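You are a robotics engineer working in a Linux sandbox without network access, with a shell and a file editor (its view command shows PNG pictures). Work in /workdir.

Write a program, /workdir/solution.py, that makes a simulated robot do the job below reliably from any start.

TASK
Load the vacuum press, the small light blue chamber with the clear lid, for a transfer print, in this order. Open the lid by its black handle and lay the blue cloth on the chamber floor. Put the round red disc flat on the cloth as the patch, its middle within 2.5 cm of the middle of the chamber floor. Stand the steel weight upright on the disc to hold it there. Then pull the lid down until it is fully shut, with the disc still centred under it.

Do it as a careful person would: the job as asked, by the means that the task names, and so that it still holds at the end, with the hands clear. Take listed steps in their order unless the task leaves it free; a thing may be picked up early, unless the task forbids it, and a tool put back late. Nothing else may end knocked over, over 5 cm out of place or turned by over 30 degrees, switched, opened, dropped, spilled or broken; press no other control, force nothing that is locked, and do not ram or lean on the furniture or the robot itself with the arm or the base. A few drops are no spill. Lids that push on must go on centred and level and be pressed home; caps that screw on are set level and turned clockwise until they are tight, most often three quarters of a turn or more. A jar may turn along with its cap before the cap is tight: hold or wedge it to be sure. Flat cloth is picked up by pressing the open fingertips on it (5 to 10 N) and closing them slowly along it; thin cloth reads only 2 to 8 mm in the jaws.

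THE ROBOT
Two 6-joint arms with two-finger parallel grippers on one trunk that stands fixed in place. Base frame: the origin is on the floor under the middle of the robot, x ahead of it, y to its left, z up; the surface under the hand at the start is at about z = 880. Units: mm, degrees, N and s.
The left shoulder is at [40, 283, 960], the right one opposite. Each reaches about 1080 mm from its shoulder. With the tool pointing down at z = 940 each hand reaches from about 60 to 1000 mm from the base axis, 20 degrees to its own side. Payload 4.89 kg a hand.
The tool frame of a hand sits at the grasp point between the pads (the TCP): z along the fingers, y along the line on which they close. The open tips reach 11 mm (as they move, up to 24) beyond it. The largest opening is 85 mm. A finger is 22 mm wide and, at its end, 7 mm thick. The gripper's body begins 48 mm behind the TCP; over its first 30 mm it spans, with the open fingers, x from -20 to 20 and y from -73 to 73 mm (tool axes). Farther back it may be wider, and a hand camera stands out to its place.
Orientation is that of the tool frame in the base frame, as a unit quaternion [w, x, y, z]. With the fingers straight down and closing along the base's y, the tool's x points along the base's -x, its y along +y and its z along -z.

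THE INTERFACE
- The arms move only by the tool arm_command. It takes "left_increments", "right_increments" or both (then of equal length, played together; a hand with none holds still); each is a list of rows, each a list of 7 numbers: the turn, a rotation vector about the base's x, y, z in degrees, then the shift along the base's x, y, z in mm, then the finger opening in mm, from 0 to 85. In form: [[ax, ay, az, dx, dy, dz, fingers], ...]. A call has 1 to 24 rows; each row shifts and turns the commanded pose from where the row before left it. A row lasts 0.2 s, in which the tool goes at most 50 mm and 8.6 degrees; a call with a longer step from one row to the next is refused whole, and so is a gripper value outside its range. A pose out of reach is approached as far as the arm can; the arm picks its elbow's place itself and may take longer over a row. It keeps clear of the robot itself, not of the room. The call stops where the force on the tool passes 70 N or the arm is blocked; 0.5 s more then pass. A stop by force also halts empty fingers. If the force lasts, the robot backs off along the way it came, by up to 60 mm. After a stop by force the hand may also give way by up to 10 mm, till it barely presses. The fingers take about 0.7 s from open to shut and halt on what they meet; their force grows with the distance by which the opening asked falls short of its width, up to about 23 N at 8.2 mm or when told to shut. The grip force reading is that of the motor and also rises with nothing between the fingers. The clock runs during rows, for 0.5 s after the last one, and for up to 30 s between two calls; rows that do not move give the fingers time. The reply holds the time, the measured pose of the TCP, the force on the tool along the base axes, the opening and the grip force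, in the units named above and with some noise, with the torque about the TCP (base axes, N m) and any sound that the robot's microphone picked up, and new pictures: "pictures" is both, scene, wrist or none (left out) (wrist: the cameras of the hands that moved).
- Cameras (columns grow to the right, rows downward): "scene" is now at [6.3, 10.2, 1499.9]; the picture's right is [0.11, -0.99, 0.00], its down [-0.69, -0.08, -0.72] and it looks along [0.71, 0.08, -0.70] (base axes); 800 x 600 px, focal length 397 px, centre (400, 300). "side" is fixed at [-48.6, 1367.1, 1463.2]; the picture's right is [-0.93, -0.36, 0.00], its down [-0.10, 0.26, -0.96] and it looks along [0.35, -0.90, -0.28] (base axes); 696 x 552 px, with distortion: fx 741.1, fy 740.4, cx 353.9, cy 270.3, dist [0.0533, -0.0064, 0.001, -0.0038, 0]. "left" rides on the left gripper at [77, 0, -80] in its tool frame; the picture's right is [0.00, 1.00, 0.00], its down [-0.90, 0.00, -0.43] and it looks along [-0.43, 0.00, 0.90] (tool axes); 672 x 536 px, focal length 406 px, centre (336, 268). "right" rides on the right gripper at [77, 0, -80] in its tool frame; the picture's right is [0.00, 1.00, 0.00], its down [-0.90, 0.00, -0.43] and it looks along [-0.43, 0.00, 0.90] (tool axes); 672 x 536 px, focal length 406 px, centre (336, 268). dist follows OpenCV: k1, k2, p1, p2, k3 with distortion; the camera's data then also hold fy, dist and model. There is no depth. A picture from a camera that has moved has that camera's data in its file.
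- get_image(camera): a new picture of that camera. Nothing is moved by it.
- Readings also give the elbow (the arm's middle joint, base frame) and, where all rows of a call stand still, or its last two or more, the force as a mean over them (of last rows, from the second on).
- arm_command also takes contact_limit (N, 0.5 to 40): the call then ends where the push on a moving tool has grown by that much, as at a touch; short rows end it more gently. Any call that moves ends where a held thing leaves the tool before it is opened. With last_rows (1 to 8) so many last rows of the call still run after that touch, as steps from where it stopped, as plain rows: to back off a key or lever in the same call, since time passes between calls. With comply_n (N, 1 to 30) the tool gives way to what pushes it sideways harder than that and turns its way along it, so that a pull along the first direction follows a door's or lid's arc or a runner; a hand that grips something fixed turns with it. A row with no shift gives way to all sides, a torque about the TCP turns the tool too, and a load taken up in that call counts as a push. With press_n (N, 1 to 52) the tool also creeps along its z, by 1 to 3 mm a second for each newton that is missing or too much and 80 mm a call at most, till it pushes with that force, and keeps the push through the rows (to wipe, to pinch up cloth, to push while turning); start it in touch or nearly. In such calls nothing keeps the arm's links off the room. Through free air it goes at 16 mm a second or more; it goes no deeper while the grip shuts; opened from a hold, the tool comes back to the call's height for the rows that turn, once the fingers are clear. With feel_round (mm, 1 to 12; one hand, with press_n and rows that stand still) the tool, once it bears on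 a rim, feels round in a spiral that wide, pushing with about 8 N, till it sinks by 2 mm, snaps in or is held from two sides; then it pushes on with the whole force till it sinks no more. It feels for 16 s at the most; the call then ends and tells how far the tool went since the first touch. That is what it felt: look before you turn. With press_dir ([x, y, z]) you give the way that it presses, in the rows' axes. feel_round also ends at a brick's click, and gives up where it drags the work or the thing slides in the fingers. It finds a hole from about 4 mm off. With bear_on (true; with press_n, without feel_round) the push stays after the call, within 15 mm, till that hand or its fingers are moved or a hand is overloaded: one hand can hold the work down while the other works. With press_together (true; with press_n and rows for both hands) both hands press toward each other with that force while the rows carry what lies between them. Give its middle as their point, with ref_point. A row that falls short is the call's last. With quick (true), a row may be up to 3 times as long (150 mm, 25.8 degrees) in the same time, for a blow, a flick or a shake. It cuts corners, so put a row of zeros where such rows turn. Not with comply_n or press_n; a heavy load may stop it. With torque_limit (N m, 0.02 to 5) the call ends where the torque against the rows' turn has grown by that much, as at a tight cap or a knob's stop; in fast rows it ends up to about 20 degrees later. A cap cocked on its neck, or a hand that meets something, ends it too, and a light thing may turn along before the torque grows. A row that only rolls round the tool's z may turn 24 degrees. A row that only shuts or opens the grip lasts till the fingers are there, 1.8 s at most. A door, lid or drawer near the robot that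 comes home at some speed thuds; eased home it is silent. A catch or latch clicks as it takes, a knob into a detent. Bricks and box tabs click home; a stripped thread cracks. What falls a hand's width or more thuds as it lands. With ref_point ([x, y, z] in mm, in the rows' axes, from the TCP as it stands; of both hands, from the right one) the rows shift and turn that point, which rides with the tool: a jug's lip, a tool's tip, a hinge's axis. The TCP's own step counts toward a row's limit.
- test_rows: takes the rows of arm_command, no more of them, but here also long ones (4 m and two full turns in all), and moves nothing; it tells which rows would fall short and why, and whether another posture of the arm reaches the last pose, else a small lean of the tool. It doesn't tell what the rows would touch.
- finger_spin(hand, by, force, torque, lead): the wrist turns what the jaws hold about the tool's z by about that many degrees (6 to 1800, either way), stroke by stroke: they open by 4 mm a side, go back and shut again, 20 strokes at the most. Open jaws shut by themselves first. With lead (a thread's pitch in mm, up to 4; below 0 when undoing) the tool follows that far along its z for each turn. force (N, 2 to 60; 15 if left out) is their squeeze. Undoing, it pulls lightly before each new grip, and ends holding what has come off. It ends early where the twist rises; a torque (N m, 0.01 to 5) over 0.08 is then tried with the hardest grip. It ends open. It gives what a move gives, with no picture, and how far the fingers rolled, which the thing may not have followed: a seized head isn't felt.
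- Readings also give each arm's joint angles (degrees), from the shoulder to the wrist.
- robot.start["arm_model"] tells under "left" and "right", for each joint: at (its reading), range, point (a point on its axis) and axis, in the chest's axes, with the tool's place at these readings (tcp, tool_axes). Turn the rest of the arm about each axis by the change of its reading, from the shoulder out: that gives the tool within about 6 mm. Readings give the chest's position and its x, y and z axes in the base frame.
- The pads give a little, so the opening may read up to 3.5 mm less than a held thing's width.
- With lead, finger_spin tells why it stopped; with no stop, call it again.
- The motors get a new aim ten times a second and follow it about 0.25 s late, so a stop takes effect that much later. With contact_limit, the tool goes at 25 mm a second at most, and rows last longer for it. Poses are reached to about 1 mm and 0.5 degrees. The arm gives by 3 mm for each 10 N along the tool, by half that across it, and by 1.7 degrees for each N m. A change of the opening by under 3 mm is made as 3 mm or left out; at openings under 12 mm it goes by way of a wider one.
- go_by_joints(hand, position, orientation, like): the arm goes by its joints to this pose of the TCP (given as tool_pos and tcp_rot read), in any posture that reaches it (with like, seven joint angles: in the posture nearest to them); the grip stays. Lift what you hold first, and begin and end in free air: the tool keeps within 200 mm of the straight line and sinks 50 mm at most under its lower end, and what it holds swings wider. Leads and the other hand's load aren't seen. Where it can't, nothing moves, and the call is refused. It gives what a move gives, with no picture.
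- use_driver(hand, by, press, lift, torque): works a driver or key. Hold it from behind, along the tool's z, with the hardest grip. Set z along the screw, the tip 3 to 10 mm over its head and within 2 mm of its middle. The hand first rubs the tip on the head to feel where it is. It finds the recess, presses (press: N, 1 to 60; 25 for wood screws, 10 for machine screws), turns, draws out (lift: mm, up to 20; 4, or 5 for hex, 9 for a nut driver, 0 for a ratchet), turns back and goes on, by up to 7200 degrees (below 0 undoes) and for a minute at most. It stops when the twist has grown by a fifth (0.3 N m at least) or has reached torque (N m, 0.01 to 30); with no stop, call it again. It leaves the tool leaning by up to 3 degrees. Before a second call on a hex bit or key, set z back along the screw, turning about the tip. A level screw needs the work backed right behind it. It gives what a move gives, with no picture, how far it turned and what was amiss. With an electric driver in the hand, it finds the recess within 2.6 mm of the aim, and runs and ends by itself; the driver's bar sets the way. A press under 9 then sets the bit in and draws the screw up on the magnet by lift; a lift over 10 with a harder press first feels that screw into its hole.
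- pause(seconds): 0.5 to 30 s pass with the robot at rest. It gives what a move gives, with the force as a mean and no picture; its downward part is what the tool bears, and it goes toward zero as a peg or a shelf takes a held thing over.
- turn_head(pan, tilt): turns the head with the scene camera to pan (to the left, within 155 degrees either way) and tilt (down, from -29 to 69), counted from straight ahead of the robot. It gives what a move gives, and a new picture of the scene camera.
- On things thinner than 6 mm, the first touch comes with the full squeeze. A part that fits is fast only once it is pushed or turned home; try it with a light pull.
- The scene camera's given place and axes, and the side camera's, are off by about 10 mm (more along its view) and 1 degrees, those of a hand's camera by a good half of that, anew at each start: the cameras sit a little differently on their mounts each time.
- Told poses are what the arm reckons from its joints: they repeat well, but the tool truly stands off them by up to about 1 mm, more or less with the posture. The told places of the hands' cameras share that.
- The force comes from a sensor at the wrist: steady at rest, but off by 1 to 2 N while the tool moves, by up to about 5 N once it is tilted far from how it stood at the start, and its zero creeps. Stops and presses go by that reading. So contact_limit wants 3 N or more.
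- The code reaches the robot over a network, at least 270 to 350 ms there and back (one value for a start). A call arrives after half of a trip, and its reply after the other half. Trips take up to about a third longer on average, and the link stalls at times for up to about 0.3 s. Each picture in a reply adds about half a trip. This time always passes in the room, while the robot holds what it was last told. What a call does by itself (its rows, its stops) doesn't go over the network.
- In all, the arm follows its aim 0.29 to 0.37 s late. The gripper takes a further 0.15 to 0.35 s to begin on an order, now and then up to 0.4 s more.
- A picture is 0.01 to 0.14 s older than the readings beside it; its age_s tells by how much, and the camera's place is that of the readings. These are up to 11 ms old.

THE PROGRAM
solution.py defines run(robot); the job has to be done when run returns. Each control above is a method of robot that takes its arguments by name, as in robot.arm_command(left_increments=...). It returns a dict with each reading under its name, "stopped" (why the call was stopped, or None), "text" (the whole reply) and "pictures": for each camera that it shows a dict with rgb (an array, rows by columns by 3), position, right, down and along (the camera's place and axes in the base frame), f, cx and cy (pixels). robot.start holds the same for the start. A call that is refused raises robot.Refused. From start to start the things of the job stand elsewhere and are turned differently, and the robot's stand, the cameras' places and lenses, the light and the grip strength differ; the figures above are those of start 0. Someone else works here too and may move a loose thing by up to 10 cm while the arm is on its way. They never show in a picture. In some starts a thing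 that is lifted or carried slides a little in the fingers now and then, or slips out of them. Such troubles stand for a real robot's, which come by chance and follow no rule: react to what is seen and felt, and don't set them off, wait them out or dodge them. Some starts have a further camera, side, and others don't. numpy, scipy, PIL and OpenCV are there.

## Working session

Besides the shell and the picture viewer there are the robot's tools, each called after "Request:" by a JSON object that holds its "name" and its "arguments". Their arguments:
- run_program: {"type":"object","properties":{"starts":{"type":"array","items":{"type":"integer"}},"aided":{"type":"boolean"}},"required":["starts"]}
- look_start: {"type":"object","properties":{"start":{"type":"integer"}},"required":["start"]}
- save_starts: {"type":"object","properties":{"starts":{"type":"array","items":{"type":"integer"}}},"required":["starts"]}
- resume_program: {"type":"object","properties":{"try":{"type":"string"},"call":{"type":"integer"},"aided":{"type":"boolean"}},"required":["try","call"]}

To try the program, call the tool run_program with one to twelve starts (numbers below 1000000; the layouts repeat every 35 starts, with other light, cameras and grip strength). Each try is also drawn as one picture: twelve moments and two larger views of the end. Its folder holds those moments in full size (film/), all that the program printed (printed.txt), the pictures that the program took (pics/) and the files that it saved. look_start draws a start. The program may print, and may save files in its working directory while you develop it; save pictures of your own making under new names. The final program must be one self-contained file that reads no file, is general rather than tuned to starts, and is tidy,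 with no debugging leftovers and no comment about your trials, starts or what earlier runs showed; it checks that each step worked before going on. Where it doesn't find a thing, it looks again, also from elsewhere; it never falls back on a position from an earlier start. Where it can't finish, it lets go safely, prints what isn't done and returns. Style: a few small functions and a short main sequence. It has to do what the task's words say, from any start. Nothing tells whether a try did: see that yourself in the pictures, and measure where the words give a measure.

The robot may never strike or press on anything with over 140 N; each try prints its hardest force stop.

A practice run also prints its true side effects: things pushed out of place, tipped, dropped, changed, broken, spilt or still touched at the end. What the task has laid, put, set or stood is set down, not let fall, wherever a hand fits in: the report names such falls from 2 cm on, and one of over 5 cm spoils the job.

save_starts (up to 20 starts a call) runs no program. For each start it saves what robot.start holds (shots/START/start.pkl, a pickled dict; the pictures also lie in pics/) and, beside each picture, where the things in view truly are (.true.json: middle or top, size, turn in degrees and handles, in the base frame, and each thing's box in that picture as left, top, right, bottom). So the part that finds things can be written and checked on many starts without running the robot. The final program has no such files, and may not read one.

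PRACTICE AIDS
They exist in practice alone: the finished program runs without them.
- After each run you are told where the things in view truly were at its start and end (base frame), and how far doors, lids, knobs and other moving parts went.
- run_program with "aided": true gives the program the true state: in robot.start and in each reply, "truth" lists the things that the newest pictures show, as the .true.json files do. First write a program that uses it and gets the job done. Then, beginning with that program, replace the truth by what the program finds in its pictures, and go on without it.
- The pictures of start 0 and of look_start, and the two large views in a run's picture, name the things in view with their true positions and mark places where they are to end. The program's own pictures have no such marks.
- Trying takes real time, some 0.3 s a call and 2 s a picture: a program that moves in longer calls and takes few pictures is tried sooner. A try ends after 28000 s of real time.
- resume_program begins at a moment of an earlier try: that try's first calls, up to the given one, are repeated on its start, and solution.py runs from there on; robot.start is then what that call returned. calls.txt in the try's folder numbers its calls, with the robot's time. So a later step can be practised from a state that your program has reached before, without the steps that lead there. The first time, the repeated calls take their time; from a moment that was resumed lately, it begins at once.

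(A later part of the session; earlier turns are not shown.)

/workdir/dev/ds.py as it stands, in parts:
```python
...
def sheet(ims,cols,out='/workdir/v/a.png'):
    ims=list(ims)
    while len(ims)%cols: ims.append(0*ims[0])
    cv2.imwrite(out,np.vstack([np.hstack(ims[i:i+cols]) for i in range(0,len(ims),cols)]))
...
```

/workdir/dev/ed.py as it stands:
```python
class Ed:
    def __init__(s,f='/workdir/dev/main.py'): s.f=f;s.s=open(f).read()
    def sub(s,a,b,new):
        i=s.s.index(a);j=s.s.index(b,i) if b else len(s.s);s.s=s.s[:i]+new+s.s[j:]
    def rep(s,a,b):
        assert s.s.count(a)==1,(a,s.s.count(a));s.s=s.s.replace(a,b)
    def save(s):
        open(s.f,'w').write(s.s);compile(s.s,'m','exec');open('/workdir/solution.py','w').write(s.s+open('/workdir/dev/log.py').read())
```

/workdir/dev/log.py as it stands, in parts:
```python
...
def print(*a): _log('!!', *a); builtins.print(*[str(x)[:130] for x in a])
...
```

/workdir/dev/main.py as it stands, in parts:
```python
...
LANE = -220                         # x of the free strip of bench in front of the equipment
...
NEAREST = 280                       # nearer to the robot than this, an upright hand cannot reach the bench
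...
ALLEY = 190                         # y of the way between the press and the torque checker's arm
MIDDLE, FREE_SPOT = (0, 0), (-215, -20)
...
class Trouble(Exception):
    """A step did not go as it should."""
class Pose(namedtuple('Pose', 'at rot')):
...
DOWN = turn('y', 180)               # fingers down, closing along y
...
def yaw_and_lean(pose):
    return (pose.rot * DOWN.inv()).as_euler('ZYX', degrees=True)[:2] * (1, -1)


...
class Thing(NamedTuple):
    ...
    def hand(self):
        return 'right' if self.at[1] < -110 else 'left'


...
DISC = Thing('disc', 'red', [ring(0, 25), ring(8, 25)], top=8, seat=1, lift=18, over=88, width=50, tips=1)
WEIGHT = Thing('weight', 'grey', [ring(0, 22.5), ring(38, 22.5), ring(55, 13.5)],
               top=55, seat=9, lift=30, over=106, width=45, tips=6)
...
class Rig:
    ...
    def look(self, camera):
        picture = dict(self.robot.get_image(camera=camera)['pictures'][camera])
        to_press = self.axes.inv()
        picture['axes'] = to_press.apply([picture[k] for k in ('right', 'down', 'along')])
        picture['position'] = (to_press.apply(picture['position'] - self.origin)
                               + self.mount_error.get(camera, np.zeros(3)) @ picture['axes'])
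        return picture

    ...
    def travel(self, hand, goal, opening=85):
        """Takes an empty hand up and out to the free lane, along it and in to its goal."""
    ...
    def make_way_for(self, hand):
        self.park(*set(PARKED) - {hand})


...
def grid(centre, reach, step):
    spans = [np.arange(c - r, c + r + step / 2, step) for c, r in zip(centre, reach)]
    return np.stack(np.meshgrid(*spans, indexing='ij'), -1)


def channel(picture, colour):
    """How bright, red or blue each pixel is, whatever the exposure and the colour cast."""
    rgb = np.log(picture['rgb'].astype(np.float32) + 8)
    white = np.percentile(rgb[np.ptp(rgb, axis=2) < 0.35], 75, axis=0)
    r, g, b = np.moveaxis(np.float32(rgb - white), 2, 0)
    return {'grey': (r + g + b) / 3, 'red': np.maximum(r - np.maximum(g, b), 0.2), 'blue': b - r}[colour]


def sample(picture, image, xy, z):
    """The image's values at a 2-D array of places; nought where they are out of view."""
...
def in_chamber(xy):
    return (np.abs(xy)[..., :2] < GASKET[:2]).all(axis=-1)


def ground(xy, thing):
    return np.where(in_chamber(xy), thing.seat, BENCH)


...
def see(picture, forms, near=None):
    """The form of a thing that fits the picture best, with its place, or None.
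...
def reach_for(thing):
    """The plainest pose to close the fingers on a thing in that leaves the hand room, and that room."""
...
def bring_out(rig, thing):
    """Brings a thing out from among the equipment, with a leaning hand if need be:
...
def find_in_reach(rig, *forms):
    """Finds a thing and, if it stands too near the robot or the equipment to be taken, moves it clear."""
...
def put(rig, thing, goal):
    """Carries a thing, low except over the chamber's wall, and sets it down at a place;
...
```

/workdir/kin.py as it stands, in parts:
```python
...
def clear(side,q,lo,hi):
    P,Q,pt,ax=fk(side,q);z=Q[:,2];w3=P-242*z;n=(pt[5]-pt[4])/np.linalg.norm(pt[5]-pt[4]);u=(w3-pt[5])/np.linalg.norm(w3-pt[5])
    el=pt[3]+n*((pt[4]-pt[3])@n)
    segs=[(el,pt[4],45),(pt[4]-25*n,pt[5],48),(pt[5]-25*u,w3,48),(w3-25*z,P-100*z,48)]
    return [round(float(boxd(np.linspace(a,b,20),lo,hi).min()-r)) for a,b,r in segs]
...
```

Request:
{"name": "run_program", "arguments": {"starts": [0,1,4,23,26,5,6,7], "aided": true}}

```text
start 0: the program ran to its end; ended at 528 s after 207 calls; force stops 0; side effects: weight was dropped, not set down; picture: runs/043_start0/film.png
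truly, at the start (base frame, mm): vacuum chamber lid middle [566.0, 157.0, 975.0], turned to -0.0 degrees (shut 0.0, open 100.0); lens cloth middle [337.0, 162.0, 881.0], its own corners [[444.0, 65.0, 884.0], [436.0, 263.0, 881.0], [237.0, 255.0, 881.0], [246.0, 59.0, 882.0]], 100% lying open; vacuum chamber floor top [568.0, 157.0, 900.0], turned -90.0 degrees; metal disc middle [280.0, -370.0, 884.0], turned -128.0 degrees; test weight middle [418.0, 548.0, 908.0], turned -151.0 degrees; vent valve middle [568.0, -30.0, 1072.0], turned to 0.0 degrees (shut 0.0, open 90.0); curing oven door middle [461.0, -370.0, 1032.0], turned to 0.0 degrees (shut 0.0, open 115.0); vacuum pump switch middle [437.0, -30.0, 925.0], turned to 0.0 degrees (shut 0.0, open 90.0); parts bin middle [788.0, 310.0, 1500.0], turned -90.0 degrees; parts bin middle [788.0, 110.0, 1500.0], turned -90.0 degrees
truly, at the end (base frame, mm): vacuum chamber lid middle [566.0, 157.0, 975.0], turned to -0.0 degrees (shut 0.0, open 100.0); lens cloth middle [625.0, 149.0, 909.0], its own corners [[519.0, 108.0, 906.0], [576.0, 247.0, 912.0], [650.0, 230.0, 903.0], [635.0, 70.0, 935.0]], 51% lying open; vacuum chamber floor top [568.0, 157.0, 900.0], turned -90.0 degrees; metal disc middle [571.0, 157.0, 905.0], turned 5.0 degrees; test weight middle [570.0, 157.0, 937.0], turned -83.0 degrees; curing oven door middle [461.0, -370.0, 1032.0], turned to 0.0 degrees (shut 0.0, open 115.0); vent valve middle [568.0, -30.0, 1072.0], turned to 0.0 degrees (shut 0.0, open 90.0); oven temperature dial middle [437.0, -570.0, 1050.0], turned to 0.0 degrees (shut 0.0, open 120.0); torque arm middle [518.0, 599.0, 986.0], turned to -0.0 degrees (shut 0.0, open 25.0); vacuum pump switch middle [437.0, -30.0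, 925.0], turned to 0.0 degrees (shut 0.0, open 90.0)
truly, parts that move: vacuum chamber lid turns from 0 (shut) to 100 (open) degrees: -0 at the start, -0 to 83.9 on the way, -0 at the end; vent valve turns from 0 (shut) to 90 (open) degrees: 0 at the start, 0 to 0 on the way, 0 at the end; curing oven door turns from 0 (shut) to 115 (open) degrees: 0 at the start, 0 to 0 on the way, 0 at the end; vacuum pump switch turns from 0 (shut) to 90 (open) degrees: 0 at the start, 0 to 0 on the way, 0 at the end; torque arm turns from 0 (shut) to 25 (open) degrees: -0 at the start, -0 to -0 on the way, -0 at the end; oven temperature dial turns from 0 (shut) to 120 (open) degrees: 0 at the start, 0 to 0 on the way, 0 at the end; torque checker zero button slides from 0 (shut) to 4 (open) mm: -0 at the start, -0 to -0 on the way, -0 at the end; torque checker power switch turns from 0 (shut) to 90 (open) degrees: -0 at the start, -0 to -0 on the way, -0 at the end
drop disc -98
lay_disc: dropped
drop weight -115
stand_weight: dropped
The press is loaded and shut.

start 1: the program ran to its end; ended at 818 s after 336 calls; force stops 0; side effects: none; picture: runs/043_start1/film.png
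truly, at the start (base frame, mm): vacuum chamber lid middle [566.0, 208.0, 975.0], turned to -0.0 degrees (shut 0.0, open 100.0); lens cloth middle [337.0, 212.0, 881.0], its own corners [[444.0, 116.0, 884.0], [436.0, 313.0, 881.0], [237.0, 305.0, 881.0], [246.0, 109.0, 882.0]], 100% lying open; vacuum chamber floor top [568.0, 208.0, 900.0], turned -90.0 degrees; metal disc middle [355.0, -112.0, 884.0], turned 165.0 degrees; test weight middle [252.0, 655.0, 908.0], turned 61.0 degrees; vent valve middle [568.0, 20.0, 1072.0], turned to 0.0 degrees (shut 0.0, open 90.0); curing oven door middle [462.0, -320.0, 1032.0], turned to 0.0 degrees (shut 0.0, open 115.0); vacuum pump switch middle [437.0, 20.0, 925.0], turned to 0.0 degrees (shut 0.0, open 90.0); parts bin middle [788.0, 360.0, 1500.0], turned -90.0 degrees; torque arm middle [518.0, 649.0, 986.0], turned to -0.0 degrees (shut 0.0, open 25.0)
truly, at the end (base frame, mm): vacuum chamber lid middle [661.0, 208.0, 1095.0], turned to 83.5 degrees (shut 0.0, open 100.0); lens cloth middle [596.0, 201.0, 904.0], its own corners [[497.0, 119.0, 902.0], [505.0, 296.0, 901.0], [642.0, 293.0, 911.0], [629.0, 118.0, 935.0]], 73% lying open; vacuum chamber floor top [568.0, 208.0, 900.0], turned -90.0 degrees; metal disc middle [640.0, 211.0, 906.0], turned -2.0 degrees; test weight middle [360.0, 202.0, 908.0], turned 174.0 degrees; curing oven door middle [462.0, -320.0, 1032.0], turned to 0.0 degrees (shut 0.0, open 115.0); vent valve middle [568.0, 20.0, 1072.0], turned to 0.0 degrees (shut 0.0, open 90.0); oven temperature dial middle [437.0, -520.0, 1050.0], turned to 0.0 degrees (shut 0.0, open 120.0); torque arm middle [518.0, 649.0, 986.0], turned to -0.0 degrees (shut 0.0, open 25.0); vacuum pump switch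 middle [437.0, 20.0, 925.0], turned to 0.0 degrees (shut 0.0, open 90.0)
truly, parts that move: vacuum chamber lid turns from 0 (shut) to 100 (open) degrees: -0 at the start, -0 to 83.5 on the way, 83.5 at the end; vent valve turns from 0 (shut) to 90 (open) degrees: 0 at the start, 0 to 0 on the way, 0 at the end; curing oven door turns from 0 (shut) to 115 (open) degrees: 0 at the start, 0 to 0 on the way, 0 at the end; vacuum pump switch turns from 0 (shut) to 90 (open) degrees: 0 at the start, 0 to 0 on the way, 0 at the end; torque arm turns from 0 (shut) to 25 (open) degrees: -0 at the start, -0 to -0 on the way, -0 at the end; oven temperature dial turns from 0 (shut) to 120 (open) degrees: 0 at the start, 0 to 0 on the way, 0 at the end; torque checker zero button slides from 0 (shut) to 4 (open) mm: -0 at the start, -0 to -0 on the way, -0 at the end; torque checker power switch turns from 0 (shut) to 90 (open) degrees: -0 at the start, -0 to -0 on the way, -0 at the end
lay_disc: the disc has been moved
drop disc -113
lay_disc: dropped
lay_disc: stopped in row 5 (left hand): the held thing left the tool; the commanded pose is now the measured one
drop weight -107
stand_weight: dropped
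stand_weight: there is no room for the hand at the disc
stand_weight: there is no room for the hand at the disc
stand_weight: there is no room for the hand at the disc
stand_weight: there is no room for the hand at the disc
stand_weight: there is no room for the hand at the disc
stand_weight: there is no room for the hand at the disc
stand_weight: there is no room for the hand at the disc
stand_weight: there is no room for the hand at the disc
stand_weight: there is no room for the hand at the disc
Not done: stand_weight, shut_lid, check_stack, clear_hands

start 4: the program ran to its end; ended at 552 s after 256 calls; force stops 0; side effects: disc raw tipped; disc raw was dropped, not set down; disc raw doesn't lie flat; metal disc was let fall 7 cm into its place; picture: runs/043_start4/film.png
truly, at the start (base frame, mm): vacuum chamber lid middle [666.0, 158.0, 975.0], turned to -0.0 degrees (shut 0.0, open 100.0); lens cloth middle [437.0, 162.0, 881.0], its own corners [[544.0, 66.0, 884.0], [536.0, 263.0, 881.0], [337.0, 255.0, 881.0], [346.0, 59.0, 882.0]], 100% lying open; vacuum chamber floor top [668.0, 158.0, 900.0], turned -90.0 degrees; metal disc middle [563.0, -135.0, 884.0], turned 11.0 degrees; test weight middle [558.0, 577.0, 908.0], turned 80.0 degrees; vent valve middle [668.0, -30.0, 1072.0], turned to 0.0 degrees (shut 0.0, open 90.0); curing oven door middle [562.0, -370.0, 1032.0], turned to 0.0 degrees (shut 0.0, open 115.0)
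truly, at the end (base frame, mm): vacuum chamber lid middle [761.0, 158.0, 1095.0], turned to 83.4 degrees (shut 0.0, open 100.0); lens cloth middle [698.0, 147.0, 905.0], its own corners [[596.0, 69.0, 905.0], [615.0, 247.0, 902.0], [737.0, 236.0, 903.0], [723.0, 70.0, 939.0]], 70% lying open; vacuum chamber floor top [668.0, 158.0, 900.0], turned -90.0 degrees; metal disc middle [588.0, 157.0, 922.0], turned 15.0 degrees; test weight middle [558.0, 577.0, 908.0], turned 80.0 degrees; curing oven door middle [562.0, -370.0, 1032.0], turned to 0.0 degrees (shut 0.0, open 115.0); vent valve middle [668.0, -30.0, 1072.0], turned to 0.0 degrees (shut 0.0, open 90.0); torque arm middle [618.0, 600.0, 986.0], turned to -0.0 degrees (shut 0.0, open 25.0); vacuum pump switch middle [537.0, -30.0, 925.0], turned to 0.0 degrees (shut 0.0, open 90.0)
truly, parts that move: vacuum chamber lid turns from 0 (shut) to 100 (open) degrees: -0 at the start, -0 to 83.4 on the way, 83.4 at the end; vent valve turns from 0 (shut) to 90 (open) degrees: 0 at the start, 0 to 0 on the way, 0 at the end; curing oven door turns from 0 (shut) to 115 (open) degrees: 0 at the start, 0 to 0 on the way, 0 at the end; torque arm turns from 0 (shut) to 25 (open) degrees: -0 at the start, -0 to -0 on the way, -0 at the end; vacuum pump switch turns from 0 (shut) to 90 (open) degrees: 0 at the start, 0 to 0 on the way, 0 at the end; torque checker zero button slides from 0 (shut) to 4 (open) mm: -0 at the start, -0 to -0 on the way, -0 at the end; torque checker power switch turns from 0 (shut) to 90 (open) degrees: -0 at the start, -0 to -0 on the way, -0 at the end; curing oven power switch turns from 0 (shut) to 90 (open) degrees: 0 at the start, 0 to 0 on the way, 0 at the end
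drop disc -106
lay_disc: dropped
lay_disc: the disc is not in sight
lay_disc: the disc is not in sight
lay_disc: the disc is not in sight
lay_disc: the disc is not in sight
lay_disc: the disc is not in sight
lay_disc: the disc is not in sight
lay_disc: the disc is not in sight
lay_disc: the disc is not in sight
lay_disc: the disc is not in sight
Not done: lay_disc, stand_weight, shut_lid, check_stack, clear_hands

start 23: the program ran to its end; ended at 608 s after 235 calls; force stops 0; side effects: none; picture: runs/043_start23/film.png
truly, at the start (base frame, mm): vacuum chamber lid middle [566.0, 157.0, 975.0], turned to -0.0 degrees (shut 0.0, open 100.0); lens cloth middle [337.0, 162.0, 881.0], its own corners [[444.0, 65.0, 884.0], [436.0, 263.0, 881.0], [237.0, 255.0, 881.0], [246.0, 59.0, 882.0]], 100% lying open; vacuum chamber floor top [568.0, 157.0, 900.0], turned -90.0 degrees; metal disc middle [416.0, -235.0, 884.0], turned -89.0 degrees; test weight middle [293.0, 361.0, 908.0], turned 72.0 degrees; vent valve middle [568.0, -30.0, 1072.0], turned to 0.0 degrees (shut 0.0, open 90.0); vacuum pump switch middle [437.0, -30.0, 925.0], turned to 0.0 degrees (shut 0.0, open 90.0); curing oven door middle [461.0, -370.0, 1032.0], turned to 0.0 degrees (shut 0.0, open 115.0); parts bin middle [788.0, 310.0, 1500.0], turned -90.0 degrees
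truly, at the end (base frame, mm): vacuum chamber lid middle [566.0, 157.0, 975.0], turned to -0.0 degrees (shut 0.0, open 100.0); lens cloth middle [597.0, 152.0, 905.0], its own corners [[492.0, 72.0, 901.0], [515.0, 247.0, 917.0], [645.0, 241.0, 908.0], [624.0, 68.0, 935.0]], 73% lying open; vacuum chamber floor top [568.0, 157.0, 900.0], turned -90.0 degrees; metal disc middle [568.0, 157.0, 904.0], turned 169.0 degrees; test weight middle [566.0, 156.0, 936.0], turned 72.0 degrees; curing oven door middle [461.0, -370.0, 1032.0], turned to 0.0 degrees (shut 0.0, open 115.0); vent valve middle [568.0, -30.0, 1072.0], turned to 0.0 degrees (shut 0.0, open 90.0); oven temperature dial middle [437.0, -570.0, 1050.0], turned to 0.0 degrees (shut 0.0, open 120.0); torque arm middle [518.0, 599.0, 986.0], turned to -0.0 degrees (shut 0.0, open 25.0); vacuum pump switch middle [437.0, -30.0, 925.0], turned to 0.0 degrees (shut 0.0, open 90.0)
truly, parts that move: vacuum chamber lid turns from 0 (shut) to 100 (open) degrees: -0 at the start, -0 to 83.3 on the way, -0 at the end; vent valve turns from 0 (shut) to 90 (open) degrees: 0 at the start, 0 to 0 on the way, 0 at the end; vacuum pump switch turns from 0 (shut) to 90 (open) degrees: 0 at the start, 0 to 0 on the way, 0 at the end; curing oven door turns from 0 (shut) to 115 (open) degrees: 0 at the start, 0 to 0 on the way, 0 at the end; torque arm turns from 0 (shut) to 25 (open) degrees: -0 at the start, -0 to -0 on the way, -0 at the end; oven temperature dial turns from 0 (shut) to 120 (open) degrees: 0 at the start, 0 to 0 on the way, 0 at the end; torque checker zero button slides from 0 (shut) to 4 (open) mm: -0 at the start, -0 to -0 on the way, -0 at the end; torque checker power switch turns from 0 (shut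) to 90 (open) degrees: -0 at the start, -0 to -0 on the way, -0 at the end
lay_disc: the disc has been moved
drop disc -89
lay_disc: dropped
drop weight -87
stand_weight: dropped
stand_weight: stopped in row 5 (left hand): the held thing left the tool; the commanded pose is now the measured one
stand_weight: there is no room for the hand at the weight
stand_weight: stopped in row 12 (left hand): the held thing left the tool; the commanded pose is now the measured one
The press is loaded and shut.

start 26: the program ran to its end; ended at 502 s after 202 calls; force stops 0; side effects: disc raw was dropped, not set down; metal disc was let fall 6 cm into its place; picture: runs/043_start26/film.png
truly, at the start (base frame, mm): vacuum chamber lid middle [616.0, 108.0, 975.0], turned to -0.0 degrees (shut 0.0, open 100.0); lens cloth middle [387.0, 112.0, 881.0], its own corners [[494.0, 16.0, 884.0], [486.0, 213.0, 881.0], [287.0, 205.0, 881.0], [296.0, 9.0, 882.0]], 100% lying open; vacuum chamber floor top [618.0, 108.0, 900.0], turned -90.0 degrees; metal disc middle [339.0, -101.0, 884.0], turned -170.0 degrees; test weight middle [335.0, 355.0, 908.0], turned 163.0 degrees; vent valve middle [618.0, -80.0, 1072.0], turned to 0.0 degrees (shut 0.0, open 90.0); vacuum pump switch middle [487.0, -80.0, 925.0], turned to 0.0 degrees (shut 0.0, open 90.0); curing oven door middle [512.0, -420.0, 1032.0], turned to 0.0 degrees (shut 0.0, open 115.0)
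truly, at the end (base frame, mm): vacuum chamber lid middle [616.0, 108.0, 975.0], turned to -0.0 degrees (shut 0.0, open 100.0); lens cloth middle [644.0, 100.0, 905.0], its own corners [[545.0, 20.0, 902.0], [557.0, 197.0, 902.0], [675.0, 192.0, 907.0], [674.0, 19.0, 935.0]], 71% lying open; vacuum chamber floor top [618.0, 108.0, 900.0], turned -90.0 degrees; metal disc middle [620.0, 108.0, 905.0], turned 27.0 degrees; test weight middle [625.0, 108.0, 937.0], turned 160.0 degrees; curing oven door middle [512.0, -420.0, 1032.0], turned to 0.0 degrees (shut 0.0, open 115.0); vent valve middle [618.0, -80.0, 1072.0], turned to 0.0 degrees (shut 0.0, open 90.0); torque arm middle [568.0, 549.0, 986.0], turned to -0.0 degrees (shut 0.0, open 25.0); oven temperature dial middle [487.0, -620.0, 1050.0], turned to 0.0 degrees (shut 0.0, open 120.0); vacuum pump switch middle [487.0, -80.0, 925.0], turned to 0.0 degrees (shut 0.0, open 90.0)
truly, parts that move: vacuum chamber lid turns from 0 (shut) to 100 (open) degrees: -0 at the start, -0 to 83.8 on the way, -0 at the end; vent valve turns from 0 (shut) to 90 (open) degrees: 0 at the start, 0 to 0 on the way, 0 at the end; vacuum pump switch turns from 0 (shut) to 90 (open) degrees: 0 at the start, 0 to 0 on the way, 0 at the end; curing oven door turns from 0 (shut) to 115 (open) degrees: 0 at the start, 0 to 0 on the way, 0 at the end; torque arm turns from 0 (shut) to 25 (open) degrees: -0 at the start, -0 to -0 on the way, -0 at the end; oven temperature dial turns from 0 (shut) to 120 (open) degrees: 0 at the start, 0 to 0 on the way, 0 at the end; torque checker zero button slides from 0 (shut) to 4 (open) mm: -0 at the start, -0 to -0 on the way, -0 at the end; torque checker power switch turns from 0 (shut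) to 90 (open) degrees: -0 at the start, -0 to -0 on the way, -0 at the end
lay_disc: the disc has been moved
lay_disc: stopped in row 10 (right hand): the held thing left the tool; the commanded pose is now the measured one
drop disc -101
lay_disc: dropped
lay_disc: stopped in row 10 (left hand): the held thing left the tool; the commanded pose is now the measured one
drop weight -85
stand_weight: dropped
The press is loaded and shut.

start 5: the program ran to its end; ended at 611 s after 241 calls; force stops 0; side effects: none; picture: runs/043_start5/film.png
truly, at the start (base frame, mm): vacuum chamber lid middle [566.0, 157.0, 975.0], turned to -0.0 degrees (shut 0.0, open 100.0); lens cloth middle [337.0, 162.0, 881.0], its own corners [[444.0, 65.0, 884.0], [436.0, 263.0, 881.0], [237.0, 255.0, 881.0], [246.0, 59.0, 882.0]], 100% lying open; vacuum chamber floor top [568.0, 157.0, 900.0], turned -90.0 degrees; metal disc middle [406.0, -220.0, 884.0], turned 69.0 degrees; test weight middle [362.0, 494.0, 908.0], turned -139.0 degrees; vent valve middle [568.0, -30.0, 1072.0], turned to 0.0 degrees (shut 0.0, open 90.0); curing oven door middle [461.0, -370.0, 1032.0], turned to 0.0 degrees (shut 0.0, open 115.0); vacuum pump switch middle [437.0, -30.0, 925.0], turned to 0.0 degrees (shut 0.0, open 90.0)
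truly, at the end (base frame, mm): vacuum chamber lid middle [566.0, 157.0, 975.0], turned to -0.0 degrees (shut 0.0, open 100.0); lens cloth middle [599.0, 148.0, 906.0], its own corners [[494.0, 72.0, 901.0], [515.0, 247.0, 903.0], [640.0, 232.0, 906.0], [624.0, 69.0, 936.0]], 72% lying open; vacuum chamber floor top [568.0, 157.0, 900.0], turned -90.0 degrees; metal disc middle [569.0, 158.0, 904.0], turned 101.0 degrees; test weight middle [573.0, 159.0, 936.0], turned -46.0 degrees; curing oven door middle [461.0, -370.0, 1032.0], turned to 0.0 degrees (shut 0.0, open 115.0); vent valve middle [568.0, -30.0, 1072.0], turned to 0.0 degrees (shut 0.0, open 90.0); torque arm middle [518.0, 599.0, 986.0], turned to -0.0 degrees (shut 0.0, open 25.0); oven temperature dial middle [437.0, -570.0, 1050.0], turned to 0.0 degrees (shut 0.0, open 120.0); vacuum pump switch middle [437.0, -30.0, 925.0], turned to 0.0 degrees (shut 0.0, open 90.0)
truly, parts that move: vacuum chamber lid turns from 0 (shut) to 100 (open) degrees: -0 at the start, -0 to 84 on the way, -0 at the end; vent valve turns from 0 (shut) to 90 (open) degrees: 0 at the start, 0 to 0 on the way, 0 at the end; curing oven door turns from 0 (shut) to 115 (open) degrees: 0 at the start, 0 to 0 on the way, 0 at the end; vacuum pump switch turns from 0 (shut) to 90 (open) degrees: 0 at the start, 0 to 0 on the way, 0 at the end; torque arm turns from 0 (shut) to 25 (open) degrees: -0 at the start, -0 to -0 on the way, -0 at the end; oven temperature dial turns from 0 (shut) to 120 (open) degrees: 0 at the start, 0 to 0 on the way, 0 at the end; torque checker zero button slides from 0 (shut) to 4 (open) mm: -0 at the start, -0 to -0 on the way, -0 at the end; torque checker power switch turns from 0 (shut)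 to 90 (open) degrees: -0 at the start, -0 to -0 on the way, -0 at the end
drop disc -71
lay_disc: dropped
drop weight -112
stand_weight: dropped
stand_weight: stopped in row 5 (left hand): the held thing left the tool; the commanded pose is now the measured one
The press is loaded and shut.

start 6: the program ran to its end; ended at 685 s after 318 calls; force stops 0; side effects: none; picture: runs/043_start6/film.png
truly, at the start (base frame, mm): vacuum chamber lid middle [566.0, 158.0, 975.0], turned to -0.0 degrees (shut 0.0, open 100.0); lens cloth middle [337.0, 162.0, 881.0], its own corners [[444.0, 66.0, 884.0], [436.0, 263.0, 881.0], [237.0, 255.0, 881.0], [246.0, 59.0, 882.0]], 100% lying open; vacuum chamber floor top [568.0, 158.0, 900.0], turned -90.0 degrees; metal disc middle [378.0, 6.0, 884.0], turned -32.0 degrees; test weight middle [330.0, 458.0, 908.0], turned 92.0 degrees; vent valve middle [568.0, -30.0, 1072.0], turned to 0.0 degrees (shut 0.0, open 90.0); torque arm middle [518.0, 599.0, 986.0], turned to -0.0 degrees (shut 0.0, open 25.0); vacuum pump switch middle [437.0, -30.0, 925.0], turned to 0.0 degrees (shut 0.0, open 90.0); curing oven door middle [462.0, -370.0, 1032.0], turned to 0.0 degrees (shut 0.0, open 115.0); parts bin middle [788.0, 310.0, 1500.0], turned -90.0 degrees; parts bin middle [788.0, 510.0, 1500.0], turned -90.0 degrees
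truly, at the end (base frame, mm): vacuum chamber lid middle [661.0, 158.0, 1095.0], turned to 83.4 degrees (shut 0.0, open 100.0); lens cloth middle [597.0, 149.0, 906.0], its own corners [[494.0, 74.0, 901.0], [512.0, 247.0, 909.0], [643.0, 239.0, 904.0], [623.0, 69.0, 940.0]], 72% lying open; vacuum chamber floor top [568.0, 158.0, 900.0], turned -90.0 degrees; metal disc middle [469.0, 157.0, 969.0], turned -27.0 degrees; test weight middle [330.0, 458.0, 908.0], turned 92.0 degrees; curing oven door middle [462.0, -370.0, 1032.0], turned to 0.0 degrees (shut 0.0, open 115.0); vent valve middle [568.0, -30.0, 1072.0], turned to 0.0 degrees (shut 0.0, open 90.0); torque arm middle [518.0, 599.0, 986.0], turned to -0.0 degrees (shut 0.0, open 25.0); oven temperature dial middle [437.0, -570.0, 1050.0], turned to 0.0 degrees (shut 0.0, open 120.0); vacuum pump switch middle [437.0, -30.0, 925.0], turned to 0.0 degrees (shut 0.0, open 90.0)
truly, parts that move: vacuum chamber lid turns from 0 (shut) to 100 (open) degrees: -0 at the start, -0 to 83.4 on the way, 83.4 at the end; vent valve turns from 0 (shut) to 90 (open) degrees: 0 at the start, 0 to 0 on the way, 0 at the end; torque arm turns from 0 (shut) to 25 (open) degrees: -0 at the start, -0 to -0 on the way, -0 at the end; vacuum pump switch turns from 0 (shut) to 90 (open) degrees: 0 at the start, 0 to 0 on the way, 0 at the end; curing oven door turns from 0 (shut) to 115 (open) degrees: 0 at the start, 0 to 0 on the way, 0 at the end; oven temperature dial turns from 0 (shut) to 120 (open) degrees: 0 at the start, 0 to 0 on the way, 0 at the end; torque checker zero button slides from 0 (shut) to 4 (open) mm: -0 at the start, -0 to -0 on the way, -0 at the end; torque checker power switch turns from 0 (shut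) to 90 (open) degrees: -0 at the start, -0 to -0 on the way, -0 at the end
lay_disc: the disc has been moved
drop disc -108
lay_disc: dropped
lay_disc: the disc is not in sight
lay_disc: the disc is not in sight
lay_disc: the disc is not in sight
lay_disc: the disc is not in sight
lay_disc: the disc is not in sight
lay_disc: the disc is not in sight
lay_disc: the disc is not in sight
lay_disc: the disc is not in sight
Not done: lay_disc, stand_weight, shut_lid, check_stack, clear_hands

start 7: the program ran to its end; ended at 534 s after 226 calls; force stops 0; side effects: none; picture: runs/043_start7/film.png
truly, at the start (base frame, mm): vacuum chamber lid middle [616.0, 157.0, 975.0], turned to -0.0 degrees (shut 0.0, open 100.0); lens cloth middle [387.0, 162.0, 881.0], its own corners [[494.0, 65.0, 884.0], [486.0, 263.0, 881.0], [287.0, 255.0, 881.0], [296.0, 59.0, 882.0]], 100% lying open; vacuum chamber floor top [618.0, 157.0, 900.0], turned -90.0 degrees; metal disc middle [364.0, -71.0, 884.0], turned 137.0 degrees; test weight middle [490.0, 395.0, 908.0], turned -144.0 degrees; vent valve middle [618.0, -30.0, 1072.0], turned to 0.0 degrees (shut 0.0, open 90.0); vacuum pump switch middle [487.0, -30.0, 925.0], turned to 0.0 degrees (shut 0.0, open 90.0); curing oven door middle [511.0, -370.0, 1032.0], turned to 0.0 degrees (shut 0.0, open 115.0)
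truly, at the end (base frame, mm): vacuum chamber lid middle [616.0, 157.0, 975.0], turned to -0.0 degrees (shut 0.0, open 100.0); lens cloth middle [651.0, 150.0, 905.0], its own corners [[549.0, 72.0, 901.0], [566.0, 247.0, 905.0], [693.0, 240.0, 907.0], [678.0, 69.0, 936.0]], 71% lying open; vacuum chamber floor top [618.0, 157.0, 900.0], turned -90.0 degrees; metal disc middle [623.0, 158.0, 904.0], turned -74.0 degrees; test weight middle [624.0, 158.0, 936.0], turned -131.0 degrees; curing oven door middle [511.0, -370.0, 1032.0], turned to 0.0 degrees (shut 0.0, open 115.0); vent valve middle [618.0, -30.0, 1072.0], turned to 0.0 degrees (shut 0.0, open 90.0); torque arm middle [568.0, 599.0, 986.0], turned to -0.0 degrees (shut 0.0, open 25.0); oven temperature dial middle [487.0, -570.0, 1050.0], turned to 0.0 degrees (shut 0.0, open 120.0); vacuum pump switch middle [487.0, -30.0, 925.0], turned to 0.0 degrees (shut 0.0, open 90.0)
truly, parts that move: vacuum chamber lid turns from 0 (shut) to 100 (open) degrees: -0 at the start, -0 to 85 on the way, -0 at the end; vent valve turns from 0 (shut) to 90 (open) degrees: 0 at the start, 0 to 0 on the way, 0 at the end; vacuum pump switch turns from 0 (shut) to 90 (open) degrees: 0 at the start, 0 to 0 on the way, 0 at the end; curing oven door turns from 0 (shut) to 115 (open) degrees: 0 at the start, 0 to 0 on the way, 0 at the end; torque arm turns from 0 (shut) to 25 (open) degrees: -0 at the start, -0 to -0 on the way, -0 at the end; oven temperature dial turns from 0 (shut) to 120 (open) degrees: 0 at the start, 0 to 0 on the way, 0 at the end; torque checker zero button slides from 0 (shut) to 4 (open) mm: -0 at the start, -0 to -0 on the way, -0 at the end; torque checker power switch turns from 0 (shut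) to 90 (open) degrees: -0 at the start, -0 to -0 on the way, -0 at the end
drop disc -89
lay_disc: dropped
lay_disc: the disc has been moved
drop weight -92
stand_weight: dropped
The press is loaded and shut.
```

```bash
cd /workdir; for s in 0 1 4 23 26 5 6 7; do echo "--- $s"; grep -n "DROP\|left the tool\|img.*[DW]\[" runs/043_start$s/log.txt | grep -v '!!' | sed -E 's/lid [-0-9.]+ //; s/C\[[^]]*\] \[\[.*\]\] top[0-9.]+ o[0-9.]+//; s/F\[[^]]*\]//; s/ +/ /g; s/J\[[^]]*\]//; s/\((left|right) hand.*//' | cut -c1-110 | awk '/DROP|stopped/{p=2} p>0{print; p--}' ; done
```

```text
--- 0
88:DROP disc -98
94: #65 img scene D[ 5.2 -6.6 5. ] t180
167:DROP weight -115
174: #123 img left D[59.2 0.4 5. ] t0 W[ 20.2 -11.6 23. ] t91
--- 1
106:DROP disc -113
112: #76 img scene D[-55.6 -1.7 5. ] t179
166: #118 t284 l n16 [-199.6 -0. 54.8] w21.1/1.9  stopped in row 5 
172: #122 img scene D[-217.7 -20. -16. ] t0
228:DROP weight -107
235: #166 img left D[71.4 3.8 6. ] t1 W[-35.6 -2.8 23. ] t90
--- 4
105:DROP disc -106
111: #78 img scene D[-80.5 -1.1 22. ] t55
--- 23
104:DROP disc -89
110: #74 img scene D[-69.8 -0.1 5. ] t178
189:DROP weight -87
196: #137 img left D[20.2 -0.3 5. ] t0 W[-45.8 -4.1 29. ] t1
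209: #147 t372 l n17 [-84. -2.9 133.3] w0.0/16.7  stopped in row 5 
216: #151 img left W[-47.8 -3.1 29. ] t1
283: #199 t501 l n21 [-174.2 0.1 117.4] w0.0/5.8  stopped in row 12 
290: #203 img left W[-218.8 3.4 8. ] t0
--- 26
104: #71 t187 r n12 [-168.6 -0.2 105.3] w16.1/1.6  stopped in row 10 
110: #75 img scene D[-196.5 1.1 -16. ] t0
125:DROP disc -101
131: #88 img scene D[-11.5 2.9 5. ] t180
144: #96 t238 l n13 [-181.3 -0.2 82.4] w2.4/1.8  stopped in row 10 
150: #100 img scene D[-164.5 1.2 -16. ] t180
241:DROP weight -85
248: #171 img left W[-59.4 -1.3 29. ] t2
--- 5
105:DROP disc -71
111: #78 img scene D[-63.6 9.7 5. ] t3
154:DROP weight -112
161: #112 img left D[ 25.6 -10.7 5. ] t0 W[-15.5 -4. 23. ] t90
196: #140 t343 l n13 [-213.4 -10.2 50.1] w0.0/16.9  stopped in row 5 
203: #144 img left W[-219.4 -19.4 3. ] t90
--- 6
122:DROP disc -108
128: #88 img scene D[-98.6 -1. 69. ] t0
--- 7
89:DROP disc -89
95: #66 img scene D[-46. 1.6 5. ] t179
225:DROP weight -92
232: #165 img left D[19. 1.7 5. ] t0 W[-34. -5.3 29. ] t1
```

```bash
cd /workdir; grep -h "left the tool" runs/0[2-4]*/log.txt | grep -v '!!' | sed -E 's/.* ([lr]) n([0-9]+) (\[[^]]*\]).*stopped in row ([0-9]+).*/\4\/\2 \3/' | sed -E 's/ +/ /g' | sort -n | paste - - - - 
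```

```text
4/13 [-215.3 -26.2 50.4]	4/21 [-254.3 -246.6 37.1]	4/4 [-6.9 -0.7 58.3]	5/12 [-32. -0.8 110.1]
5/13 [ -3.3 -0.7 108.4]	5/13 [-213.4 -10.2 50.1]	5/13 [-220.8 373.7 43.1]	5/14 [-196.9 -0.6 80.3]
5/14 [-202.8 -0.2 71.7]	5/14 [-206.4 -0. 66.4]	5/16 [-199.6 -0. 54.8]	5/17 [-84. -2.9 133.3]
5/23 [-223.5 -278.7 36.7]	6/19 [-220.4 76.1 42.5]	7/22 [-245. -179.4 36.8]	8/14 [-138.4 -0.5 133.6]
8/15 [-173.5 -0.5 98.7]	8/17 [-157.8 0.5 132.9]	8/18 [-218.8 1.3 46.4]	8/23 [-229.7 162.5 43.2]
9/18 [-205.1 -0.5 68. ]	10/12 [-168.6 -0.2 105.3]	10/12 [-25.4 0.5 110.2]	10/13 [-181.3 -0.2 82.4]
10/24 [-227.1 119.9 43.3]	11/22 [-225.7 19. 42.6]	12/21 [-174.2 0.1 117.4]	12/21 [-200.2 0.4 75.8]
12/22 [-168.7 0.2 127.9]	16/17 [-215.7 -22.7 38.9]	17/20 [-65.6 -0.2 109.7]	
```

```bash
cd /workdir; grep -n "reach \[ *[45][0-9]\." -A9 runs/043_start0/log.txt | cut -c1-150; grep -n "no room" -B5 runs/043_start23/log.txt | cut -c1-170; grep -n "lay_disc: the disc has been" -B7 runs/043_start7/log.txt | cut -c1-170; cd dev; python - <<'E'
from ds import *
ims=[]
for r in ('043_start4','043_start6','043_start1'):
    fs=sorted(glob.glob(f'/workdir/runs/{r}/look_*.pkl'))[-14:]
    p=[p for p in map(ld,fs) if p['cam']=='left' and abs(p['position'][0]+92)<15 and abs(p['position'][1])<15][-1]
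    ims.append(cv2.resize(p['rgb'][...,::-1],None,fx=.6,fy=.6,interpolation=cv2.INTER_AREA))
sheet(ims,3)
E
```

```text
228:     reach [55.2  1.  25.7] [  0. -20.] 4
229-  #166 t416 l n15 [ 14.1   0.7 137.6] F[-0.1 -0.9  0.6] w85.2/0.1 J[ 16   5 107 132  95  15]   
230-  #167 t418 l n3 [47.5  0.6 47.7] F[ 0.5 -0.9  0.4] w72.5/0.1 J[ 15  15 110 145  95  14]   
231-  #168 t420 l n5 [54.7  1.6 25.9] F[ 0.  -0.9  0.7] w72.5/0.1 J[ 14  18 111 148  95  14] conta=6  
232-  #169 t422 l n1 [54.6  1.5 26.1] F[ 0.  -0.9  0.9] w49.9/22.6 J[ 14  18 111 148  95  14]   
233-  #170 t424 l n3 [-2.5 -0.  43.9] F[ 0.2 -0.6 -0.3] w49.9/22.7 J[ 16  10 117 147  96  15]   
234-  #171 t426 l n13 [-2.6 -0.2 26.1] F[ 0.4 -0.5  1.3] w49.9/22.7 J[ 16  12 119 150  96  15] conta=3 TOUCH 
235-  #172 t428 l n1 [-2.6 -0.1 26.1] F[ 0.3 -0.5  0.4] w64.3/0.1 J[ 16  12 119 150  96  15]   
236-  #173 t430 l n4 [-26.5   0.2  92.2] F[-0.1 -1.   0.1] w64.3/0.0 J[ 17   4 117 139  96  16]   
237-  #174 t434 l n15 [-14.7   0.2 180.1] F[-0.3 -0.2 -0.4] w85.2/0.1 J[14  8 91 99 90 14]   
221-  #155 t394 l n17 [-13.9   0.4 180.3] F[-0.2  0.8 -0.3] w85.1/0.1 J[14  8 91 99 90 14]   
222-  #156 img left 
223-     see ('weight', True, array([-72., -55.,   4.]), 80) {'w': 0.45, 'L': 0.45}
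224-== tip_over
225-     reach [-72.  -55.   37.8] [80.  0.] 0
226:!! stand_weight: there is no room for the hand at the weight
123-     see ('disc', False, array([-215.,  -21.,  -20.]), 0) {'d': 0.82}
124-     reach [-215.   -26.3    4.3] [ 90. -40.] 24
125-  #88 t214 l n24 [-215.8 -103.    95.7] F[-1.1  0.3  0.6] w85.2/0.1 J[ 44  21  88  78 118 142]   
126-  #89 t215 l n3 [-214.7  -44.4   26.4] F[-0.9 -0.2  0.5] w72.5/0.0 J[ 40  19 102  93 120 137]   
127-  #90 img left D[-154.1   39.5  -16. ] t180
128-     see ('disc', False, array([-153.,   39.,  -20.]), 0) {'d': 0.63}
129-  #91 t217 l n3 [-214.9 -103.4   94.9] F[-1.4  0.6 -0.2] w72.5/0.1 J[ 44  21  88  79 118 141]   
130:!! lay_disc: the disc has been moved
```

View /workdir/v/a.png

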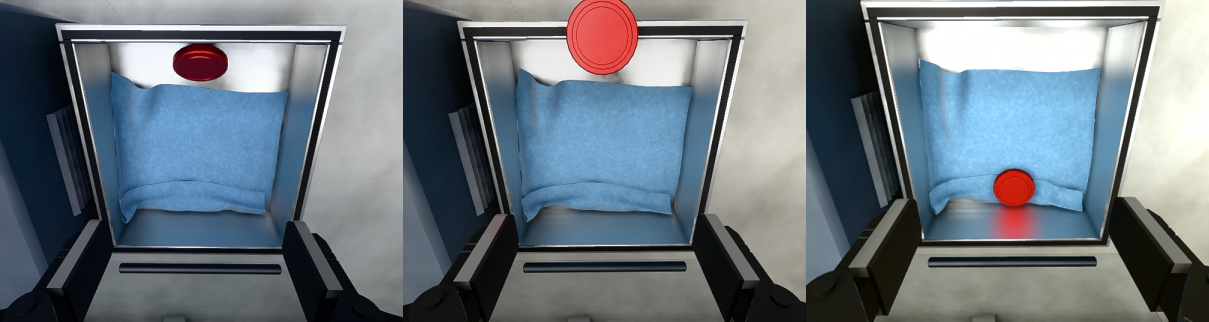

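```bash
cd /workdir/dev; cp main.py main_v6.py; python - <<'E'
from ed import Ed
e=Ed()
e.rep('''def find(rig, *forms):
''','''def find_caught_disc(rig):
    """Seeks a disc that leans or lies on the chamber's wall, where two lines of sight to its red meet."""
    rig.make_way_for('left')
    xy, eyes, rays = grid(MIDDLE, (160, 160), 2), [], []
    for y in (-50, 50):
        rig.travel('left', Pose((-30, y, 200), DOWN))
        picture = rig.look('left')
        red = xy[sample(picture, channel(picture, 'red'), xy, 40) > 0.6]
        if len(red) < 100:
            raise Trouble('the disc is not in sight')
        eyes.append(picture['position'])
        rays.append(np.append(red.mean(axis=0), 40) - picture['position'])
    x, y, z = eyes[0] + rays[0] * (eyes[1] - eyes[0])[1] / (rays[0] - rays[1])[1]
    return DISC._replace(at=np.array([x, y, max(z - 8, ground((x, y), DISC))]), top=30, lift=40, over=110, caught=True)


def find(rig, *forms):
''')
e.rep('''    raise Trouble(f'the {forms[0].name} is not in sight')
''','''    if forms[0].name == 'disc':
        return find_caught_disc(rig)
    raise Trouble('the weight is not in sight')
''')
e.rep('''    lying: bool = False
''','''    lying: bool = False                 # the weight, on its side
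    caught: bool = False                # the disc, on or against the chamber's wall
''')
e.rep('''        seen = thing if in_chamber(thing.at) or thing.lying else see(rig.look(hand), [thing], thing.at)
''','''        hard_to_tell = in_chamber(thing.at) or thing.lying or thing.caught
        seen = thing if hard_to_tell else see(rig.look(hand), [thing], thing.at)
''')
e.sub("def find_in_reach(","def put(",'''def find_in_reach(rig, *forms):
    """Finds a thing and, if it is too near the robot, the lid or other equipment, moves it clear."""
    thing = find(rig, *forms)
    if rig.origin[0] + thing.at[0] < NEAREST:
        put(rig, thing._replace(leans=[-12]), (LANE, thing.at[1]))
    elif thing.caught or in_chamber(thing.at) and thing.at[0] > 55:
        put(rig, thing, FREE_SPOT)
    elif thing.lying or in_chamber(thing.at) or reach_for(thing)[1] >= 20:
        return thing
    else:
        bring_out(rig, thing)
    return find(rig, *forms)


''')
e.rep("thing._replace(leans=(0, 10, 20))","thing._replace(leans=(0, 10, 20) if in_chamber(goal) else (0, 10, 20, 30, 40))")
e.rep("""        if in_chamber(weight.at):
            put(rig, weight, (LANE, ALLEY))""","""        if abs(weight.at[1]) < 120:
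            put(rig, weight, (LANE, ALLEY))""")
e.save()
E
python - <<'E'
from main import *
for th,name in ((DISC._replace(leans=(0,10,20,30,40)),'disc'),(WEIGHT._replace(leans=(0,10,20,30,40)),'weight')):
    print(name)
    for x in range(-72,75,12):
        print(f'{x:4d}',' '.join((lambda p,r:f'{yaw_and_lean(p)[1]:2.0f}' if r>=3 else ' X')(*reach_for(th._replace(at=np.array([x,y,th.seat])))) for y in range(0,66,8)))
for at in ((-98.6,-1,61),(-80.5,-1,14),(-84,-1,16),(-125,0,-6),(-106,20,61),(0,96,61),(0,73,14)):
    p,r=reach_for(DISC._replace(at=np.array(at),leans=(0,10,20,30,40)));print(at,yaw_and_lean(p).round(),round(r))
E
cd ..; for s in 4 6 1; do grep -n "DROP" -A4 runs/043_start$s/log.txt | tail -5 | cut -c1-110; done
```

```text
disc
 -72 -0 -0 -0 -0  X  X  X  X  X
 -60 -0 -0 -0 -0  X  X  X  X  X
 -48 -0 -0 -0 -0  X  X  X  X  X
 -36 -0 -0 10 -0 -0  X  X  X  X
 -24 -0 -0 -0 -0 -0 -0 -0 -0 -0
 -12 -0 -0 -0 -0 -0 -0 -0 -0 10
   0 -0 -0 -0 -0 -0 -0 10 10 10
  12 -0 -0 -0 10 10 10 -0 -0 -0
  24 -0 -0 10 10 20 20 20  X  X
  36 10 10 20 20 20 30  X  X  X
  48 20 20 20 30 30  X  X  X  X
  60 30 30 30 30  X  X  X  X  X
  72 30 30  X  X  X  X  X  X  X
weight
 -72 -0 -0 -0 -0  X  X  X  X  X
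 -60 -0 -0 -0 -0  X  X  X  X  X
 -48 -0 -0 -0 -0  X  X  X  X  X
 -36 -0 -0 -0 -0 -0  X  X  X  X
 -24 -0 -0 -0 -0 -0 -0 -0 -0 -0
 -12 -0 -0 -0 -0 -0 -0 -0 -0 -0
   0 -0 -0 -0 -0 -0 -0 -0 -0 -0
  12 -0 -0 -0 10 10 10 -0 -0 -0
  24 10 10 10 10 20 30 20  X  X
  36 20 20 20 20 30 30  X  X  X
  48 20 20 20 20 30  X  X  X  X
  60 30 30 30 30  X  X  X  X  X
  72 30 30 30 30  X  X  X  X  X
(-98.6, -1, 61) [ 0. -0.] 0
(-80.5, -1, 14) [ 0. -0.] 4
(-84, -1, 16) [ 0. -0.] 1
(-125, 0, -6) [ 0. 10.] 3
(-106, 20, 61) [ 0. -0.] 0
(0, 96, 61) [ 0. -0.] 0
(0, 73, 14) [-90.  -0.] 5
105:DROP disc -106
106-  #75 t189 r n2 [-66.8  -1.2 110. ] F[ 0.6 -0.4 -0.4] w70.5/0.2 J[37 43 50 93 90 36]   
107-!! lay_disc: dropped
108-== clear_hands
109-  #76 t194 r n20 [-230.2 -398.9  399.7] F[ 0.9  0.2 -0.9] w85.2/0.0 J[ 6 -8 74 66 90  6]   
122:DROP disc -108
123-  #85 t207 l n2 [-68.1  -0.  109.8] F[-0.7  0.  -0.9] w70.1/0.0 J[ 16   3 106 110  90  15]   
124-!! lay_disc: dropped
125-== clear_hands
126-  #86 t211 l n17 [-230.4  220.1  400.5] F[-0.2  0.  -0.6] w85.2/0.1 J[-20 -26  86  59  90 -20]   
228:DROP weight -107
229-  #163 t383 l n2 [-66.5   0.2 134.4] F[ 0.   0.5 -0.3] w65.3/0.0 J[ 10   0 107 106  90  11]   
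230-!! stand_weight: dropped
231-== clear_hands
232-  #164 t387 l n16 [-230.6  219.4  399.3] F[-0.5  0.8 -0.4] w85.1/0.2 J[-30 -27  86  59  90 -30]   
```

```bash
cd /workdir/dev; python - <<'E'
from ed import Ed
e=Ed()
e.rep('''    return DISC._replace(at=np.array([x, y, max(z - 8, ground((x, y), DISC))]), top=30, lift=40, over=110, caught=True)
''','''    disc, foot = DISC._replace(top=30, lift=40, over=110, caught=True), max(z - 8, ground((x, y), DISC))
    nearby = [disc._replace(at=np.array([x + dx, y + dy, foot])) for dx, dy in product((0, -5, 5), repeat=2)]
    return max(nearby, key=lambda disc: min(reach_for(disc)[1], 7))
''')
e.rep('''    choices = []
''','''    hand = hand[(hand[:, 2] < 0) | (np.abs(hand[:, 1]) > half)]                         # less the gap between the tips
    choices = []
''')
e.sub("def find_in_reach(","def put(",'''def find_in_reach(rig, *forms):
    """Finds a thing and, if it is too near the robot, the lid or other equipment, moves it clear."""
    thing = find(rig, *forms)
    if in_chamber(thing.at) and not thing.lying:
        thing = thing._replace(leans=(0, 10, 20))
    room = reach_for(thing)[1]
    if rig.origin[0] + thing.at[0] < NEAREST:
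        put(rig, thing._replace(leans=[-12]), (LANE, thing.at[1]))
    elif thing.caught or in_chamber(thing.at) and room < 3:
        put(rig, thing._replace(leans=(0, 20, 30, 40)), FREE_SPOT)
    elif thing.lying or in_chamber(thing.at) or room >= 20:
        return thing
    else:
        bring_out(rig, thing)
    return find(rig, *forms)


''')
e.rep("""    elif in_chamber(thing.at):
        thing = thing._replace(leans=(0, 10, 20) if in_chamber(goal) else (0, 10, 20, 30, 40))
""","")
e.save()
E
python - <<'E'
from main import *
for at in ((-98.6,-1,61),(-80.5,-1,14),(-84,-1,16),(-125,0,-6),(-106,20,61),(0,96,61),(0,73,14)):
    p,r=reach_for(DISC._replace(at=np.array(at),leans=(0,20,30,40)));print(at,yaw_and_lean(p).round(),round(r))
E
cd ..; python dev/mkres2.py 043_start4:76:lay_disc 043_start6:86:lay_disc 043_start1:164:stand_weight
```

```text
(-98.6, -1, 61) [-75.  -0.] 29
(-80.5, -1, 14) [ 0. -0.] 4
(-84, -1, 16) [ 0. -0.] 1
(-125, 0, -6) [ 0. -0.] 0
(-106, 20, 61) [-75.  -0.] 31
(0, 96, 61) [ 0. -0.] 34
(0, 73, 14) [-90.  -0.] 5
76 194.1 s arm_command
194.1
86 211.4 s arm_command
211.4
164 387.1 s arm_command
387.1
```

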